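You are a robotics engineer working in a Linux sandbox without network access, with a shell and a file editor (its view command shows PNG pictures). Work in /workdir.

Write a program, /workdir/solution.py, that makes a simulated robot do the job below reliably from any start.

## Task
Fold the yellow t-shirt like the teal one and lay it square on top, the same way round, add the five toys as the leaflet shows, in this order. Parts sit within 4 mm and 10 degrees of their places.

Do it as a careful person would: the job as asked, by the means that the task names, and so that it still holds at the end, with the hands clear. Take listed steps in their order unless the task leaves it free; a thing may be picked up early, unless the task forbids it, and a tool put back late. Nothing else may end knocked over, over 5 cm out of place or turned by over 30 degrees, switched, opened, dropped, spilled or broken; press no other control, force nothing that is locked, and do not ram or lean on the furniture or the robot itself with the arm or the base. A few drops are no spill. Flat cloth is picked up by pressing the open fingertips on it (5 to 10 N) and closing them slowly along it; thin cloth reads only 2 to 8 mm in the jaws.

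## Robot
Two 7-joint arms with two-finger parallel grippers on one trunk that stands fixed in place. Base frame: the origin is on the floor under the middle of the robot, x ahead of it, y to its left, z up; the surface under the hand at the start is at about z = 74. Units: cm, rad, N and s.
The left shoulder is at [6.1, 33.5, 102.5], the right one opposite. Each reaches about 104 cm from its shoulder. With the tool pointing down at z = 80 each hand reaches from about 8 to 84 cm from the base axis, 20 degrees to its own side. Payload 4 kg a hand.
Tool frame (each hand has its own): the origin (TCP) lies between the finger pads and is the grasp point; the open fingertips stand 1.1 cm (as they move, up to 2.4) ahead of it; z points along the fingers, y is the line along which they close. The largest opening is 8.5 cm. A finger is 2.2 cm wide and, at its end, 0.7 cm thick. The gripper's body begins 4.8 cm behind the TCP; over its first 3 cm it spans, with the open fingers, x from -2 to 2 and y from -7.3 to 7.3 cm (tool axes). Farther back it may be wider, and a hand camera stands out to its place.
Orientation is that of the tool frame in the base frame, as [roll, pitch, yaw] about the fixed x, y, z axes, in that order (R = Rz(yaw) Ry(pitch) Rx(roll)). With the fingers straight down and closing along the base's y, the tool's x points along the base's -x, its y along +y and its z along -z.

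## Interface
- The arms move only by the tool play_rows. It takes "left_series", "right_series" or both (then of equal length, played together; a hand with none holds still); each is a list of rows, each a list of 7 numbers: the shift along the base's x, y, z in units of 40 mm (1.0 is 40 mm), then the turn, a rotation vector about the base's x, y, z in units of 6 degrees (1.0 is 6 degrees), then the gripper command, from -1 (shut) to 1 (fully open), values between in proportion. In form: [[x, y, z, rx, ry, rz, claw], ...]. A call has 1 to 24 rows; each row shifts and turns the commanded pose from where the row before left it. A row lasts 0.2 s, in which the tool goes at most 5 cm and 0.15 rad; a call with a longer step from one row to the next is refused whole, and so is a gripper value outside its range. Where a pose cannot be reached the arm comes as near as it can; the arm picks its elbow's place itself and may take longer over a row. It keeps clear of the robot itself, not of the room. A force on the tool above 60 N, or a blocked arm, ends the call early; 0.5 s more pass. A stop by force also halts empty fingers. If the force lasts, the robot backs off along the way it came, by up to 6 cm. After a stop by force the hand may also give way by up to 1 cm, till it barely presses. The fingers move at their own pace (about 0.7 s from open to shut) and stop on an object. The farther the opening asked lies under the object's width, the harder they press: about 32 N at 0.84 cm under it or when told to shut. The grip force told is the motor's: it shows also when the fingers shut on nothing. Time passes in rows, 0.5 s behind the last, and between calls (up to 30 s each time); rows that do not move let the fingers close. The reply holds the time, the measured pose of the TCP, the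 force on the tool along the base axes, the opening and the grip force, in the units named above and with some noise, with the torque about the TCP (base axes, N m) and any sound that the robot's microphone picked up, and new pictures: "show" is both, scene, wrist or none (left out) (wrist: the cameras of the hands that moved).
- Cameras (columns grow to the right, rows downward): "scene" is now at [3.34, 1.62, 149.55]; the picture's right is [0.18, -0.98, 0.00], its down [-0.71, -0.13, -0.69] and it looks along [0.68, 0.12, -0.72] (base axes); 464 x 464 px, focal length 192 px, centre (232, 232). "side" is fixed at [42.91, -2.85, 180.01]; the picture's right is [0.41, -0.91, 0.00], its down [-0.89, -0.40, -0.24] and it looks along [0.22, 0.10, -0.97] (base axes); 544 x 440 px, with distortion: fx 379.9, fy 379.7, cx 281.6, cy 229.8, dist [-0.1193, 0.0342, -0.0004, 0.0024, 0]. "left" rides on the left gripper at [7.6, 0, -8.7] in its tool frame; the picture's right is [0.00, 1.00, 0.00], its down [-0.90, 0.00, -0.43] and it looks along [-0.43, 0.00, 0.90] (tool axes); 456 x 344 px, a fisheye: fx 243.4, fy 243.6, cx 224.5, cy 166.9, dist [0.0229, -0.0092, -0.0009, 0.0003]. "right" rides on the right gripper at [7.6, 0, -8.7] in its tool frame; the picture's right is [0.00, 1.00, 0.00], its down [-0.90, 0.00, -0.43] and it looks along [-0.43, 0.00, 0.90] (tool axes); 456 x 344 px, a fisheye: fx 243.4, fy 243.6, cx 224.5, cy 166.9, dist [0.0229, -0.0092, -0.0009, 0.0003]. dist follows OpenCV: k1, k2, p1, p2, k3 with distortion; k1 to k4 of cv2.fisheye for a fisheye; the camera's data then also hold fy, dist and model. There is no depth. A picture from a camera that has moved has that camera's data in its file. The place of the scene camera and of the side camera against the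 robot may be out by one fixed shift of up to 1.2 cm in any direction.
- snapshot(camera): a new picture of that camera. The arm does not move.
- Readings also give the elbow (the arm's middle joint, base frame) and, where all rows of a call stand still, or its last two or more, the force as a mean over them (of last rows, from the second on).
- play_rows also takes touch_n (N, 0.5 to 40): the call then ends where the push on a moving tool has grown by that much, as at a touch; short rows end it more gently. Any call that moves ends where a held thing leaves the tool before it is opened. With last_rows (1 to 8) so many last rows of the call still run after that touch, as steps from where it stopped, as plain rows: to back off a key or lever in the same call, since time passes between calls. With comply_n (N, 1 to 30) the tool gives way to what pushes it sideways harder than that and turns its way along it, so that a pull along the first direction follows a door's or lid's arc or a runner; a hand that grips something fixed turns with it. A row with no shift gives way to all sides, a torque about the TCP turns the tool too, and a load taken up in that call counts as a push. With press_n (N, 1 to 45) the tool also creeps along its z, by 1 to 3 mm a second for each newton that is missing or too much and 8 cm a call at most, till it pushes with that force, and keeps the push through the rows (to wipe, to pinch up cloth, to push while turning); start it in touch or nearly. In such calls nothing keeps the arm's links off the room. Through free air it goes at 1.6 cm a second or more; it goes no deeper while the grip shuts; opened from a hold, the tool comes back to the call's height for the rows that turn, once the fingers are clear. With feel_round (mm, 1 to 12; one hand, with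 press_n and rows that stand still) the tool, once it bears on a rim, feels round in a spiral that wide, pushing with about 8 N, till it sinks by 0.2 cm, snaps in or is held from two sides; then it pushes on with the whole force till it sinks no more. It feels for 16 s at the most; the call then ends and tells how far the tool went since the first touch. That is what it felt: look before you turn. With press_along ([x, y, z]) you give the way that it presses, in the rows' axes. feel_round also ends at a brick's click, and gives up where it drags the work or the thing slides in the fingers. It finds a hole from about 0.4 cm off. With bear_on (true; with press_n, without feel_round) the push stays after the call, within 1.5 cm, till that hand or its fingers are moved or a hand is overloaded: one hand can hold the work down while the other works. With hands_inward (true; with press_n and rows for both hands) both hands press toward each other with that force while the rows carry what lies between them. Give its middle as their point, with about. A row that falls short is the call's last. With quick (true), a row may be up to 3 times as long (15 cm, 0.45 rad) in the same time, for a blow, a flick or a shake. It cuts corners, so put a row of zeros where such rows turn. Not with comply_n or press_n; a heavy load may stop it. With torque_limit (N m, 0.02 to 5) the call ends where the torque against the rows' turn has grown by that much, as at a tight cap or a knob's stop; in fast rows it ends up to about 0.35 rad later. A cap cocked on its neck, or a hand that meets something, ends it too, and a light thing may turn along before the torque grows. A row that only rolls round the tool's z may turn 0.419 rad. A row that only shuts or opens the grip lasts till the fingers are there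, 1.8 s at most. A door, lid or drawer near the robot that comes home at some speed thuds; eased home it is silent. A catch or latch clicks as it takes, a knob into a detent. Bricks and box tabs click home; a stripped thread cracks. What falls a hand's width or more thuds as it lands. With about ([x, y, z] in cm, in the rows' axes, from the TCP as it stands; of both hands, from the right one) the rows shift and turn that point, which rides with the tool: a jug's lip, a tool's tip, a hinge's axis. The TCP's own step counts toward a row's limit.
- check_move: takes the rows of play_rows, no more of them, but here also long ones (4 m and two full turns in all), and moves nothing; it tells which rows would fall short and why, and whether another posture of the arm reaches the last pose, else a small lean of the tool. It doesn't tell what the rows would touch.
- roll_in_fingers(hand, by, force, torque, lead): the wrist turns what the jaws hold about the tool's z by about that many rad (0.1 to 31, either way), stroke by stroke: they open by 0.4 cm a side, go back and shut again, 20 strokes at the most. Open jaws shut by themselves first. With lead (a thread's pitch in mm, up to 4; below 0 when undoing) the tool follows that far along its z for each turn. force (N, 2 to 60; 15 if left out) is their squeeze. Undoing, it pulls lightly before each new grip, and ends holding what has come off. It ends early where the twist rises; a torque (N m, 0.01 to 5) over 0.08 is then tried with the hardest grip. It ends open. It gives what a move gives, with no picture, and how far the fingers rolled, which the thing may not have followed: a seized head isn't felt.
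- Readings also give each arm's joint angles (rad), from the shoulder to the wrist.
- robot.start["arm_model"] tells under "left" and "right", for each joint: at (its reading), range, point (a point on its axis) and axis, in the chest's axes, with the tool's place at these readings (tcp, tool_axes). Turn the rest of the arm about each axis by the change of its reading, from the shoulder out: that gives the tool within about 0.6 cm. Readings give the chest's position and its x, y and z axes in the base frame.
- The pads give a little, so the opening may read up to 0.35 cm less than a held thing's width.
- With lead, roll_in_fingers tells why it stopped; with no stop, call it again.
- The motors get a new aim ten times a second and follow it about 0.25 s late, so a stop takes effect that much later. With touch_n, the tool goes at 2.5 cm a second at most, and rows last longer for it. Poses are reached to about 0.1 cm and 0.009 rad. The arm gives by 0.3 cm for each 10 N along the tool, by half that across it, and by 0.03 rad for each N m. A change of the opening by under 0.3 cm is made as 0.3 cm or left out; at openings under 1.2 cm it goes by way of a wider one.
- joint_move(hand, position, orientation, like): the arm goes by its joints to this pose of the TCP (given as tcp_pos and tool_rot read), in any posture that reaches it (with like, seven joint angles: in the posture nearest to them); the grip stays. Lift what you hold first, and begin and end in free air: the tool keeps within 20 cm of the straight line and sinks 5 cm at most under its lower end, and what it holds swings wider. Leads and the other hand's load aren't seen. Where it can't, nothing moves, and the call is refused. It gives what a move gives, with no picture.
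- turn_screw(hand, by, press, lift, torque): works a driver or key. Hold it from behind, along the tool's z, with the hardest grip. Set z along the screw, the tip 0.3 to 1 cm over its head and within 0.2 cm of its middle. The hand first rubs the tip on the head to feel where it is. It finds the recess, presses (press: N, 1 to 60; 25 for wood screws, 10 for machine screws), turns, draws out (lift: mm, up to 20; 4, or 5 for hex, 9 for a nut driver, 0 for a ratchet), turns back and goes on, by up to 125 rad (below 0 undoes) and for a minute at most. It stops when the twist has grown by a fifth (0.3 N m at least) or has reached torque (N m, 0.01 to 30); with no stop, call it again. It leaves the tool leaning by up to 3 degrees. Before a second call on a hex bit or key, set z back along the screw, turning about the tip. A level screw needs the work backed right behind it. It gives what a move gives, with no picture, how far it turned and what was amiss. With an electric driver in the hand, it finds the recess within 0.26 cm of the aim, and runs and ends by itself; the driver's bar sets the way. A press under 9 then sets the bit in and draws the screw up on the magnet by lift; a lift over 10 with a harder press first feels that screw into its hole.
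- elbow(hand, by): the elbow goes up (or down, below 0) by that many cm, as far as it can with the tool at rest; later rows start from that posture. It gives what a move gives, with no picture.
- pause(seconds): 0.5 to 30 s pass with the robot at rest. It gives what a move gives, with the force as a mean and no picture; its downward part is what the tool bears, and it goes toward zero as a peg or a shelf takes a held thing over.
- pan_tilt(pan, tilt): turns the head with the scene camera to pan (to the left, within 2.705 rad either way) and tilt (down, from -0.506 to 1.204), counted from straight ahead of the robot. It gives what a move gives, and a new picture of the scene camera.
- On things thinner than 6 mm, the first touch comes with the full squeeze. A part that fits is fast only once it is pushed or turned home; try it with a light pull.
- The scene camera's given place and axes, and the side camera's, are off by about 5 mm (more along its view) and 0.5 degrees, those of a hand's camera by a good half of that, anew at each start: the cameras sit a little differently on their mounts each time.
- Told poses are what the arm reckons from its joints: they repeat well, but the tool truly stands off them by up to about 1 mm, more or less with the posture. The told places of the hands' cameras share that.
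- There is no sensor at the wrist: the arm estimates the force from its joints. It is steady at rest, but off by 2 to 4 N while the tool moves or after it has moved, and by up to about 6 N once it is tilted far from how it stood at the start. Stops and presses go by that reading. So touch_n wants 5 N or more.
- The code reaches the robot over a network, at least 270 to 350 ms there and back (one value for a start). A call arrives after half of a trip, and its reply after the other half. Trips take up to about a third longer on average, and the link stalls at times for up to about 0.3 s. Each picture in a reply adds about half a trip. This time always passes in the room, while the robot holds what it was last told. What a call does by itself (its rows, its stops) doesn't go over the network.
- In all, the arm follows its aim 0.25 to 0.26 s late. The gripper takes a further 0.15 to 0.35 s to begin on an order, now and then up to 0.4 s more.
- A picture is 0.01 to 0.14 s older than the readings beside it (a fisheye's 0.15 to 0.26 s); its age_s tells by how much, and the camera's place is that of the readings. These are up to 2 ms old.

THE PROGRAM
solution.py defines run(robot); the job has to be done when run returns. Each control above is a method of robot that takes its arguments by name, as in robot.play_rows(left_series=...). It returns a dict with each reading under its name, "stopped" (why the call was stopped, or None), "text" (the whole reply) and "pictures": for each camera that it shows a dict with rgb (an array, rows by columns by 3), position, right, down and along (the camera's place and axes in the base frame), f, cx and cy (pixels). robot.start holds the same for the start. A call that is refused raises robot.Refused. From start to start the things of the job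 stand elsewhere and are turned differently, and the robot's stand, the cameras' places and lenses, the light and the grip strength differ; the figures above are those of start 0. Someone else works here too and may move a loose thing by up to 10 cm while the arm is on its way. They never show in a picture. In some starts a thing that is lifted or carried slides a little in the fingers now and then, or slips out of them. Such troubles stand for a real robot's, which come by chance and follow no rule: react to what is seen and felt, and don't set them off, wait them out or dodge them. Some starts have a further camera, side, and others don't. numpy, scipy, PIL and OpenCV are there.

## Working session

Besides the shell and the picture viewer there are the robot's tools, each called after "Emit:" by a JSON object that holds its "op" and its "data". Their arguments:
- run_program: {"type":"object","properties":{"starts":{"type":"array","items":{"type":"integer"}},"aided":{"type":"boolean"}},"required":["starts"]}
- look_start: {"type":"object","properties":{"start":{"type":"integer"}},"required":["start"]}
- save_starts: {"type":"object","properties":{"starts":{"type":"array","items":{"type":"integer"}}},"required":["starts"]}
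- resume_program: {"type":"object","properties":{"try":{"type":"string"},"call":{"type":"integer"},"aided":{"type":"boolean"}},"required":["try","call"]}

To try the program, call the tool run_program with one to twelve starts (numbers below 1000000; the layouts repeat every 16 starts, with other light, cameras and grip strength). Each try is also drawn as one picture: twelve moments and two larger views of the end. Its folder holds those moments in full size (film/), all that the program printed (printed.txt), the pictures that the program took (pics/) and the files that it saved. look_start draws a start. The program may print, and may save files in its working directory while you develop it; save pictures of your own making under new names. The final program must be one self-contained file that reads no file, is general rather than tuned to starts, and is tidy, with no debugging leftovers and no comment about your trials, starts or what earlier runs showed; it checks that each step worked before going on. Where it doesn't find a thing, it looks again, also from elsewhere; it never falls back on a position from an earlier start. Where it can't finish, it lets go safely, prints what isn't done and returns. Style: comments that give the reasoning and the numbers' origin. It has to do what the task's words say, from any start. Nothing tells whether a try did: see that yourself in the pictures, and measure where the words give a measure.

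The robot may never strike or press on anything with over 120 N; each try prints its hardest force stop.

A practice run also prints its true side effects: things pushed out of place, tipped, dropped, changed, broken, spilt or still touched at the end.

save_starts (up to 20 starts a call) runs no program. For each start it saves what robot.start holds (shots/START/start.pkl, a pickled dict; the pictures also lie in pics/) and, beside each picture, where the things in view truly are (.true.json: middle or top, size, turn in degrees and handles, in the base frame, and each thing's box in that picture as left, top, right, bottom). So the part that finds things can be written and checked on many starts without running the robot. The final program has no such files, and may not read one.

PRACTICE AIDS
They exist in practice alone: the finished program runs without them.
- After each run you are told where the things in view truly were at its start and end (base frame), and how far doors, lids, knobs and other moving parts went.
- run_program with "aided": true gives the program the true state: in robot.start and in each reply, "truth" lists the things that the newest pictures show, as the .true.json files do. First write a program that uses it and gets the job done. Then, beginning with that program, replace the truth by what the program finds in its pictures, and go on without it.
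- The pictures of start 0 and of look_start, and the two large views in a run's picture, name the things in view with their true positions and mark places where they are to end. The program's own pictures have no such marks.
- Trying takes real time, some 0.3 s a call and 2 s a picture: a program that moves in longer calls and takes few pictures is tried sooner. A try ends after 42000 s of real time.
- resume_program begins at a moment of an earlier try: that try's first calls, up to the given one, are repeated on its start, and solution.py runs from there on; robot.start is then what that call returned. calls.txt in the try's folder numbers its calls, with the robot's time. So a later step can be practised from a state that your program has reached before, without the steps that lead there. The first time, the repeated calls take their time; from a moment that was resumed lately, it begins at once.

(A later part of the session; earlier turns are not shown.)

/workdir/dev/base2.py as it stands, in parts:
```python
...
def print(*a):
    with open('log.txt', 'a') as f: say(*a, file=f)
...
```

Emit:
{"op": "run_program", "data": {"starts": [288,289,290,293,294,295,296,298,299,301,302,303]}}

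```text
start 288: the program ran to its end; ended at 448 s after 206 calls; force stops 0; side effects: none; picture: runs/036_start288/film.png
truly, at the start (base frame, cm): yellow t-shirt middle [77.9, 41.2, 74.2], its own corners (two of the hem, then the upper outer ends) [[54.2, 25.4, 74.2], [55.4, 58.7, 74.2], [90.2, 66.0, 74.3], [88.5, 15.6, 74.3]], the middle of its top edge [98.1, 40.5, 74.2], 100% lying open; bubble bottle middle [62.8, -26.8, 78.6], turned 46.0 degrees; kaleidoscope middle [76.6, -32.7, 79.2], turned 96.0 degrees; dough tub middle [51.0, -34.8, 77.3], turned 103.0 degrees; sidewalk chalk middle [72.3, -27.2, 78.5], turned -17.0 degrees; bead tube middle [64.9, -35.9, 77.9], turned -39.0 degrees; gift tray middle [65.0, -5.5, 75.8], turned -90.0 degrees; folded teal t-shirt middle [64.9, -2.3, 75.4], turned -90.0 degrees
truly, at the end (base frame, cm): yellow t-shirt middle [63.8, -1.8, 77.9], its own corners (two of the hem, then the upper outer ends) [[71.1, -1.1, 77.5], [72.0, -6.8, 77.2], [68.4, 2.7, 78.9], [71.1, -6.6, 78.5]], the middle of its top edge [75.6, -1.3, 76.6], 27% lying open; bubble bottle middle [53.9, -17.8, 79.0], turned 46.0 degrees; kaleidoscope middle [59.3, -17.9, 79.6], turned 96.0 degrees; dough tub middle [65.1, -17.7, 77.7], turned 102.0 degrees; sidewalk chalk middle [70.6, -17.7, 78.9], turned -18.0 degrees; bead tube middle [76.2, -17.8, 78.3], turned -39.0 degrees; gift tray middle [65.0, -5.5, 75.8], turned -90.0 degrees; folded teal t-shirt middle [64.9, -2.3, 75.4], turned -90.0 degrees; gift tray leaflet middle [97.6, -9.5, 87.3], turned -102.0 degrees
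The yellow shirt lies folded on the teal one.
The five toys are in their holes.

start 289: the program ran to its end; ended at 459 s after 206 calls; force stops 0; side effects: none; picture: runs/036_start289/film.png
truly, at the start (base frame, cm): yellow t-shirt middle [68.3, 42.2, 74.2], its own corners (two of the hem, then the upper outer ends) [[48.4, 21.8, 74.2], [42.6, 54.6, 74.2], [75.2, 69.1, 74.3], [84.0, 19.3, 74.3]], the middle of its top edge [88.3, 45.7, 74.2], 100% lying open; bubble bottle middle [49.7, -26.0, 78.6], turned -110.0 degrees; kaleidoscope middle [56.4, -28.3, 79.2], turned 142.0 degrees; dough tub middle [55.9, -39.9, 77.3], turned -32.0 degrees; sidewalk chalk middle [44.0, -27.5, 78.5], turned -125.0 degrees; bead tube middle [38.9, -38.1, 77.9], turned -78.0 degrees; folded teal t-shirt middle [54.9, -2.3, 75.4], turned -90.0 degrees; gift tray middle [55.0, -5.5, 75.8], turned -90.0 degrees
truly, at the end (base frame, cm): yellow t-shirt middle [53.6, -2.9, 77.8], its own corners (two of the hem, then the upper outer ends) [[60.2, 0.4, 77.1], [59.5, -11.1, 76.8], [60.2, -0.3, 77.0], [60.9, -5.2, 77.6]], the middle of its top edge [66.3, -3.5, 76.6], 31% lying open; bubble bottle middle [43.8, -17.7, 79.0], turned -111.0 degrees; kaleidoscope middle [49.4, -17.8, 79.6], turned 141.0 degrees; dough tub middle [55.0, -17.8, 77.7], turned -32.0 degrees; sidewalk chalk middle [60.5, -17.8, 78.9], turned -125.0 degrees; bead tube middle [66.3, -17.7, 78.3], turned -79.0 degrees; gift tray middle [55.0, -5.5, 75.8], turned -90.0 degrees; folded teal t-shirt middle [54.9, -2.3, 75.4], turned -90.0 degrees; gift tray leaflet middle [87.0, -12.3, 87.3], turned -101.0 degrees
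The yellow shirt lies folded on the teal one.
The five toys are in their holes.

start 290: the program ran to its end; ended at 458 s after 210 calls; force stops 0; side effects: none; picture: runs/036_start290/film.png
truly, at the start (base frame, cm): yellow t-shirt middle [70.1, 43.5, 74.2], its own corners (two of the hem, then the upper outer ends) [[46.0, 28.3, 74.2], [48.0, 61.5, 74.2], [83.2, 67.9, 74.3], [80.0, 17.6, 74.3]], the middle of its top edge [90.3, 42.2, 74.2], 100% lying open; bubble bottle middle [67.3, -29.7, 78.6], turned 159.0 degrees; kaleidoscope middle [72.0, -36.3, 79.2], turned 60.0 degrees; dough tub middle [47.2, -28.9, 77.3], turned 53.0 degrees; sidewalk chalk middle [64.6, -41.2, 78.5], turned 164.0 degrees; bead tube middle [45.0, -38.4, 77.9], turned -122.0 degrees; folded teal t-shirt middle [59.9, -2.3, 75.4], turned -90.0 degrees; gift tray middle [60.0, -5.5, 75.8], turned -90.0 degrees
truly, at the end (base frame, cm): yellow t-shirt middle [59.3, -2.1, 78.0], its own corners (two of the hem, then the upper outer ends) [[64.1, -2.7, 78.7], [67.9, -6.6, 77.2], [63.1, -2.3, 78.2], [67.3, -4.9, 77.5]], the middle of its top edge [71.0, -2.6, 76.6], 27% lying open; bubble bottle middle [48.8, -17.8, 79.0], turned 159.0 degrees; kaleidoscope middle [54.4, -17.8, 79.6], turned 60.0 degrees; dough tub middle [60.1, -17.9, 77.7], turned 53.0 degrees; sidewalk chalk middle [65.6, -17.8, 78.9], turned 164.0 degrees; bead tube middle [71.3, -17.8, 78.3], turned -122.0 degrees; gift tray middle [60.0, -5.5, 75.8], turned -90.0 degrees; folded teal t-shirt middle [59.9, -2.3, 75.4], turned -90.0 degrees; gift tray leaflet middle [90.9, -13.2, 87.3], turned -76.0 degrees
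The yellow shirt lies folded on the teal one.
The five toys are in their holes.

start 293: the program ran to its end; ended at 414 s after 206 calls; force stops 0; side effects: none; picture: runs/036_start293/film.png
truly, at the start (base frame, cm): yellow t-shirt middle [72.8, 36.1, 74.2], its own corners (two of the hem, then the upper outer ends) [[50.2, 18.8, 74.2], [49.1, 52.0, 74.2], [83.5, 61.7, 74.3], [85.1, 11.3, 74.3]], the middle of its top edge [93.1, 36.8, 74.2], 100% lying open; bubble bottle middle [75.5, -45.8, 78.6], turned 70.0 degrees; kaleidoscope middle [46.2, -46.8, 79.2], turned 7.0 degrees; dough tub middle [58.5, -46.2, 77.3], turned 87.0 degrees; sidewalk chalk middle [54.5, -39.2, 78.5], turned -77.0 degrees; bead tube middle [73.0, -38.0, 77.9], turned 54.0 degrees; folded teal t-shirt middle [59.9, -12.3, 75.4], turned -90.0 degrees; gift tray middle [60.0, -15.5, 75.8], turned -90.0 degrees
truly, at the end (base frame, cm): yellow t-shirt middle [59.1, -12.3, 78.0], its own corners (two of the hem, then the upper outer ends) [[65.3, -11.4, 77.4], [67.6, -16.9, 76.7], [63.2, -8.6, 77.4], [66.5, -17.4, 78.5]], the middle of its top edge [71.4, -12.1, 76.6], 27% lying open; bubble bottle middle [48.7, -27.7, 79.0], turned 115.0 degrees; kaleidoscope middle [54.3, -27.8, 79.6], turned 7.0 degrees; dough tub middle [60.0, -27.7, 77.7], turned 87.0 degrees; sidewalk chalk middle [65.6, -27.8, 78.9], turned -78.0 degrees; bead tube middle [71.3, -27.8, 78.3], turned 55.0 degrees; gift tray middle [60.0, -15.5, 75.8], turned -90.0 degrees; folded teal t-shirt middle [59.9, -12.3, 75.4], turned -90.0 degrees; gift tray leaflet middle [90.3, -21.0, 87.3], turned -92.0 degrees
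The yellow shirt lies folded on the teal one.
The five toys are in their holes.

start 294: the program ran to its end; ended at 447 s after 206 calls; force stops 0; side effects: none; picture: runs/036_start294/film.png
truly, at the start (base frame, cm): yellow t-shirt middle [72.9, 40.0, 74.2], its own corners (two of the hem, then the upper outer ends) [[53.6, 19.0, 74.2], [46.9, 51.6, 74.2], [79.0, 67.0, 74.3], [89.2, 17.5, 74.3]], the middle of its top edge [92.7, 44.0, 74.2], 100% lying open; bubble bottle middle [69.4, -32.5, 78.6], turned -29.0 degrees; kaleidoscope middle [54.0, -36.0, 79.2], turned 122.0 degrees; dough tub middle [45.6, -32.4, 77.3], turned -59.0 degrees; sidewalk chalk middle [61.5, -30.1, 78.5], turned -133.0 degrees; bead tube middle [66.4, -40.9, 77.9], turned -54.0 degrees; folded teal t-shirt middle [59.9, -7.3, 75.4], turned -90.0 degrees; gift tray middle [60.0, -10.5, 75.8], turned -90.0 degrees
truly, at the end (base frame, cm): yellow t-shirt middle [58.8, -7.4, 77.8], its own corners (two of the hem, then the upper outer ends) [[64.9, -4.8, 77.2], [65.2, -13.8, 77.3], [64.7, -4.1, 77.9], [66.6, -9.9, 77.3]], the middle of its top edge [71.9, -8.3, 76.3], 31% lying open; bubble bottle middle [48.8, -22.7, 79.0], turned -29.0 degrees; kaleidoscope middle [54.4, -22.7, 79.6], turned 122.0 degrees; dough tub middle [60.2, -22.7, 77.7], turned -59.0 degrees; sidewalk chalk middle [65.6, -22.9, 78.9], turned -133.0 degrees; bead tube middle [71.2, -22.7, 78.3], turned -54.0 degrees; gift tray middle [60.0, -10.5, 75.8], turned -90.0 degrees; folded teal t-shirt middle [59.9, -7.3, 75.4], turned -90.0 degrees; gift tray leaflet middle [89.8, -19.9, 87.3], turned -84.0 degrees
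The yellow shirt lies folded on the teal one.
The five toys are in their holes.

start 295: the program ran to its end; ended at 437 s after 208 calls; force stops 0; side effects: none; picture: runs/036_start295/film.png
truly, at the start (base frame, cm): yellow t-shirt middle [67.6, 33.2, 74.2], its own corners (two of the hem, then the upper outer ends) [[45.0, 15.9, 74.2], [44.0, 49.2, 74.2], [78.3, 58.8, 74.3], [79.8, 8.4, 74.3]], the middle of its top edge [87.9, 33.9, 74.2], 100% lying open; bubble bottle middle [54.6, -42.5, 78.6], turned 127.0 degrees; kaleidoscope middle [58.4, -35.6, 79.2], turned 28.0 degrees; dough tub middle [60.9, -50.2, 77.3], turned -94.0 degrees; sidewalk chalk middle [44.7, -46.5, 78.5], turned -154.0 degrees; bead tube middle [77.0, -47.9, 77.9], turned -77.0 degrees; folded teal t-shirt middle [59.9, -12.3, 75.4], turned -90.0 degrees; gift tray middle [60.0, -15.5, 75.8], turned -90.0 degrees
truly, at the end (base frame, cm): yellow t-shirt middle [58.4, -12.2, 77.9], its own corners (two of the hem, then the upper outer ends) [[64.6, -10.6, 77.3], [66.3, -15.1, 76.6], [62.8, -8.1, 77.8], [66.2, -16.0, 77.9]], the middle of its top edge [70.9, -12.9, 76.6], 29% lying open; bubble bottle middle [48.7, -27.8, 79.0], turned 127.0 degrees; kaleidoscope middle [54.4, -27.7, 79.6], turned 28.0 degrees; dough tub middle [60.0, -27.7, 77.7], turned -95.0 degrees; sidewalk chalk middle [65.6, -27.9, 78.9], turned -154.0 degrees; bead tube middle [71.2, -27.9, 78.3], turned -62.0 degrees; gift tray middle [60.0, -15.5, 75.8], turned -90.0 degrees; folded teal t-shirt middle [59.9, -12.3, 75.4], turned -90.0 degrees; gift tray leaflet middle [97.1, -17.3, 87.3], turned -89.0 degrees
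The yellow shirt lies folded on the teal one.
The five toys are in their holes.

start 296: the program ran to its end; ended at 452 s after 206 calls; force stops 0; side effects: none; picture: runs/036_start296/film.png
truly, at the start (base frame, cm): yellow t-shirt middle [66.7, 29.1, 74.2], its own corners (two of the hem, then the upper outer ends) [[42.9, 13.4, 74.2], [44.3, 46.7, 74.2], [79.2, 53.8, 74.3], [77.1, 3.4, 74.3]], the middle of its top edge [87.0, 28.3, 74.2], 100% lying open; bubble bottle middle [53.3, -46.8, 78.6], turned 110.0 degrees; kaleidoscope middle [63.5, -40.4, 79.2], turned -35.0 degrees; dough tub middle [65.3, -48.2, 77.3], turned 132.0 degrees; sidewalk chalk middle [65.1, -34.8, 78.5], turned 180.0 degrees; bead tube middle [46.2, -48.8, 77.9], turned 55.0 degrees; folded teal t-shirt middle [59.9, -12.3, 75.4], turned -90.0 degrees; gift tray middle [60.0, -15.5, 75.8], turned -90.0 degrees; smoke stack middle [79.0, -74.5, 75.5], turned -90.0 degrees; engine boiler middle [72.0, -81.8, 76.7], turned -84.0 degrees
truly, at the end (base frame, cm): yellow t-shirt middle [58.8, -12.1, 78.0], its own corners (two of the hem, then the upper outer ends) [[65.3, -11.0, 77.3], [67.4, -15.7, 76.6], [61.2, -9.6, 78.4], [66.4, -17.7, 78.6]], the middle of its top edge [70.7, -13.6, 76.6], 26% lying open; bubble bottle middle [48.8, -27.8, 79.0], turned 109.0 degrees; kaleidoscope middle [54.4, -27.7, 79.6], turned -20.0 degrees; dough tub middle [60.0, -27.8, 77.7], turned 132.0 degrees; sidewalk chalk middle [65.6, -27.8, 78.9], turned 179.0 degrees; bead tube middle [71.2, -27.8, 78.3], turned 55.0 degrees; gift tray middle [60.0, -15.5, 75.8], turned -90.0 degrees; folded teal t-shirt middle [59.9, -12.3, 75.4], turned -90.0 degrees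; gift tray leaflet middle [93.2, -23.7, 87.3], turned -86.0 degrees
The yellow shirt lies folded on the teal one.
The five toys are in their holes.

start 298: the program ran to its end; ended at 679 s after 321 calls; force stops 0; side effects: none; picture: runs/036_start298/film.png
truly, at the start (base frame, cm): yellow t-shirt middle [65.6, 34.9, 74.2], its own corners (two of the hem, then the upper outer ends) [[44.0, 16.3, 74.2], [41.1, 49.4, 74.2], [74.8, 61.0, 74.3], [79.2, 10.7, 74.3]], the middle of its top edge [85.8, 36.7, 74.2], 100% lying open; bubble bottle middle [43.9, -43.8, 78.6], turned 7.0 degrees; kaleidoscope middle [59.9, -39.1, 79.2], turned -76.0 degrees; dough tub middle [69.2, -39.3, 77.3], turned -31.0 degrees; sidewalk chalk middle [49.1, -33.1, 78.5], turned -129.0 degrees; bead tube middle [55.1, -31.6, 77.9], turned -43.0 degrees; folded teal t-shirt middle [54.9, -7.3, 75.4], turned -90.0 degrees; gift tray middle [55.0, -10.5, 75.8], turned -90.0 degrees; smoke stack middle [74.0, -69.5, 75.5], turned -90.0 degrees; engine boiler middle [67.0, -76.8, 76.7], turned -84.0 degrees
truly, at the end (base frame, cm): yellow t-shirt middle [54.1, -7.6, 77.9], its own corners (two of the hem, then the upper outer ends) [[61.0, -7.2, 77.3], [62.1, -13.2, 78.0], [58.6, -5.7, 78.4], [62.3, -11.3, 77.4]], the middle of its top edge [65.7, -7.6, 76.6], 28% lying open; bubble bottle middle [43.9, -22.8, 79.0], turned 116.0 degrees; kaleidoscope middle [49.5, -22.8, 79.6], turned -76.0 degrees; dough tub middle [54.9, -22.9, 77.7], turned 13.0 degrees; sidewalk chalk middle [60.6, -22.8, 78.9], turned -129.0 degrees; bead tube middle [66.3, -22.8, 78.3], turned -50.0 degrees; gift tray middle [55.0, -10.5, 75.8], turned -90.0 degrees; folded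 teal t-shirt middle [54.9, -7.3, 75.4], turned -90.0 degrees; gift tray leaflet middle [91.8, -18.4, 87.3], turned -95.0 degrees
The yellow shirt lies folded on the teal one.
The five toys are in their holes.

start 299: the program ran to its end; ended at 431 s after 206 calls; force stops 0; side effects: none; picture: runs/036_start299/film.png
truly, at the start (base frame, cm): yellow t-shirt middle [75.4, 28.4, 74.2], its own corners (two of the hem, then the upper outer ends) [[51.4, 13.0, 74.2], [53.1, 46.2, 74.2], [88.2, 53.0, 74.3], [85.6, 2.6, 74.3]], the middle of its top edge [95.7, 27.3, 74.2], 100% lying open; bubble bottle middle [51.1, -45.7, 78.6], turned -57.0 degrees; kaleidoscope middle [71.0, -46.6, 79.2], turned 56.0 degrees; dough tub middle [60.4, -43.6, 77.3], turned -53.0 degrees; sidewalk chalk middle [50.8, -52.1, 78.5], turned -1.0 degrees; bead tube middle [67.7, -55.6, 77.9], turned 83.0 degrees; gift tray middle [65.0, -20.5, 75.8], turned -90.0 degrees; folded teal t-shirt middle [64.9, -17.3, 75.4], turned -90.0 degrees
truly, at the end (base frame, cm): yellow t-shirt middle [63.9, -17.4, 77.8], its own corners (two of the hem, then the upper outer ends) [[71.0, -17.1, 77.6], [70.2, -24.7, 77.4], [68.6, -14.2, 77.9], [71.7, -21.2, 76.9]], the middle of its top edge [75.9, -16.5, 76.6], 29% lying open; bubble bottle middle [53.7, -32.8, 79.0], turned -58.0 degrees; kaleidoscope middle [59.5, -32.9, 79.6], turned 57.0 degrees; dough tub middle [65.0, -32.9, 77.7], turned -53.0 degrees; sidewalk chalk middle [70.5, -32.8, 78.9], turned 0.0 degrees; bead tube middle [76.2, -32.8, 78.3], turned 83.0 degrees; gift tray middle [65.0, -20.5, 75.8], turned -90.0 degrees; folded teal t-shirt middle [64.9, -17.3, 75.4], turned -90.0 degrees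; gift tray leaflet middle [97.3, -28.3, 87.3], turned -74.0 degrees
The yellow shirt lies folded on the teal one.
The five toys are in their holes.

start 301: the program ran to its end; ended at 537 s after 247 calls; force stops 0; side effects: none; picture: runs/036_start301/film.png
truly, at the start (base frame, cm): yellow t-shirt middle [59.9, 46.6, 74.2], its own corners (two of the hem, then the upper outer ends) [[37.0, 29.6, 74.2], [36.5, 62.9, 74.2], [71.0, 72.0, 74.3], [71.7, 21.6, 74.3]], the middle of its top edge [80.2, 46.9, 74.2], 100% lying open; bubble bottle middle [72.1, -35.1, 78.6], turned -16.0 degrees; kaleidoscope middle [52.8, -26.3, 79.2], turned -175.0 degrees; dough tub middle [38.7, -28.2, 77.3], turned -15.0 degrees; sidewalk chalk middle [35.4, -34.0, 78.5], turned 68.0 degrees; bead tube middle [59.8, -30.8, 77.9], turned 9.0 degrees; folded teal t-shirt middle [49.9, 2.7, 75.4], turned -90.0 degrees; gift tray middle [50.0, -0.5, 75.8], turned -90.0 degrees; gift tray leaflet middle [82.0, -7.7, 87.3], turned -108.0 degrees
truly, at the end (base frame, cm): yellow t-shirt middle [48.7, 2.2, 78.0], its own corners (two of the hem, then the upper outer ends) [[55.5, 3.0, 77.2], [55.7, -4.7, 76.6], [53.5, 6.6, 78.3], [56.5, -1.3, 76.7]], the middle of its top edge [60.3, -0.3, 76.6], 27% lying open; bubble bottle middle [38.8, -12.8, 79.0], turned -28.0 degrees; kaleidoscope middle [44.4, -12.7, 79.6], turned -175.0 degrees; dough tub middle [50.1, -12.8, 77.7], turned -30.0 degrees; sidewalk chalk middle [55.6, -12.7, 78.9], turned 98.0 degrees; bead tube middle [61.3, -12.8, 78.3], turned 9.0 degrees; gift tray middle [50.0, -0.5, 75.8], turned -90.0 degrees; folded teal t-shirt middle [49.9, 2.7, 75.4], turned -90.0 degrees; gift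 tray leaflet middle [82.0, -7.7, 87.3], turned -108.0 degrees
Not done: the yellow shirt lies on the teal one, but not neatly (its collar is off the middle by 2.8 cm).
The five toys are in their holes.

start 302: the program ran to its end; ended at 451 s after 210 calls; force stops 0; side effects: none; picture: runs/036_start302/film.png
truly, at the start (base frame, cm): yellow t-shirt middle [58.8, 33.3, 74.2], its own corners (two of the hem, then the upper outer ends) [[38.1, 13.6, 74.2], [33.6, 46.6, 74.2], [66.8, 59.8, 74.3], [73.6, 9.8, 74.3]], the middle of its top edge [78.9, 36.0, 74.2], 100% lying open; bubble bottle middle [58.5, -50.2, 78.6], turned -57.0 degrees; kaleidoscope middle [61.1, -36.1, 79.2], turned -2.0 degrees; dough tub middle [41.4, -36.5, 77.3], turned 140.0 degrees; sidewalk chalk middle [34.9, -37.6, 78.5], turned 15.0 degrees; bead tube middle [50.1, -44.9, 77.9], turned 120.0 degrees; smoke stack middle [69.0, -74.5, 75.5], turned -90.0 degrees; engine boiler middle [62.0, -81.8, 76.7], turned -84.0 degrees; folded teal t-shirt middle [49.9, -12.3, 75.4], turned -90.0 degrees; engine cab middle [70.0, -82.5, 76.3], turned -98.0 degrees; gift tray middle [50.0, -15.5, 75.8], turned -90.0 degrees; blue wagon middle [79.0, -81.9, 75.5], turned -94.0 degrees
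truly, at the end (base frame, cm): yellow t-shirt middle [48.9, -12.8, 78.0], its own corners (two of the hem, then the upper outer ends) [[55.7, -12.3, 78.0], [56.8, -19.8, 77.1], [52.8, -14.0, 77.4], [56.4, -17.5, 78.3]], the middle of its top edge [60.0, -13.7, 76.6], 28% lying open; bubble bottle middle [38.8, -27.8, 79.0], turned -57.0 degrees; kaleidoscope middle [44.4, -27.8, 79.6], turned -2.0 degrees; dough tub middle [50.1, -27.8, 77.7], turned 125.0 degrees; sidewalk chalk middle [55.5, -27.7, 78.9], turned 0.0 degrees; bead tube middle [61.2, -27.7, 78.3], turned 120.0 degrees; gift tray middle [50.0, -15.5, 75.8], turned -90.0 degrees; folded teal t-shirt middle [49.9, -12.3, 75.4], turned -90.0 degrees; gift tray leaflet middle [82.6, -24.3, 87.3], turned -99.0 degrees
The yellow shirt lies folded on the teal one.
The five toys are in their holes.

start 303: the program ran to its end; ended at 488 s after 228 calls; force stops 0; side effects: none; picture: runs/036_start303/film.png
truly, at the start (base frame, cm): yellow t-shirt middle [64.4, 29.7, 74.2], its own corners (two of the hem, then the upper outer ends) [[43.2, 10.6, 74.2], [39.6, 43.7, 74.2], [73.1, 56.0, 74.3], [78.5, 5.9, 74.3]], the middle of its top edge [84.6, 31.9, 74.2], 100% lying open; bubble bottle middle [48.7, -44.6, 78.6], turned 177.0 degrees; kaleidoscope middle [68.2, -49.3, 79.2], turned 10.0 degrees; dough tub middle [41.5, -48.0, 77.3], turned 76.0 degrees; sidewalk chalk middle [71.7, -43.6, 78.5], turned 67.0 degrees; bead tube middle [57.5, -47.8, 77.9], turned -150.0 degrees; folded teal t-shirt middle [54.9, -17.3, 75.4], turned -90.0 degrees; gift tray middle [55.0, -20.5, 75.8], turned -90.0 degrees; gift tray leaflet middle [88.1, -30.3, 87.3], turned -82.0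 degrees
truly, at the end (base frame, cm): yellow t-shirt middle [54.4, -17.4, 77.8], its own corners (two of the hem, then the upper outer ends) [[60.7, -17.6, 77.4], [62.0, -21.8, 77.4], [60.0, -13.9, 78.3], [62.5, -20.8, 77.8]], the middle of its top edge [66.5, -17.1, 76.5], 30% lying open; bubble bottle middle [43.8, -32.8, 79.0], turned 177.0 degrees; kaleidoscope middle [49.5, -32.8, 79.6], turned 9.0 degrees; dough tub middle [55.0, -32.8, 77.7], turned 76.0 degrees; sidewalk chalk middle [60.6, -32.9, 78.9], turned 127.0 degrees; bead tube middle [66.3, -32.8, 78.3], turned 174.0 degrees; gift tray middle [55.0, -20.5, 75.8], turned -90.0 degrees; folded teal t-shirt middle [54.9, -17.3, 75.4], turned -90.0 degrees; gift tray leaflet middle [88.1, -30.3, 87.3], turned -82.0 degrees
The yellow shirt lies folded on the teal one.
The five toys are in their holes.
```

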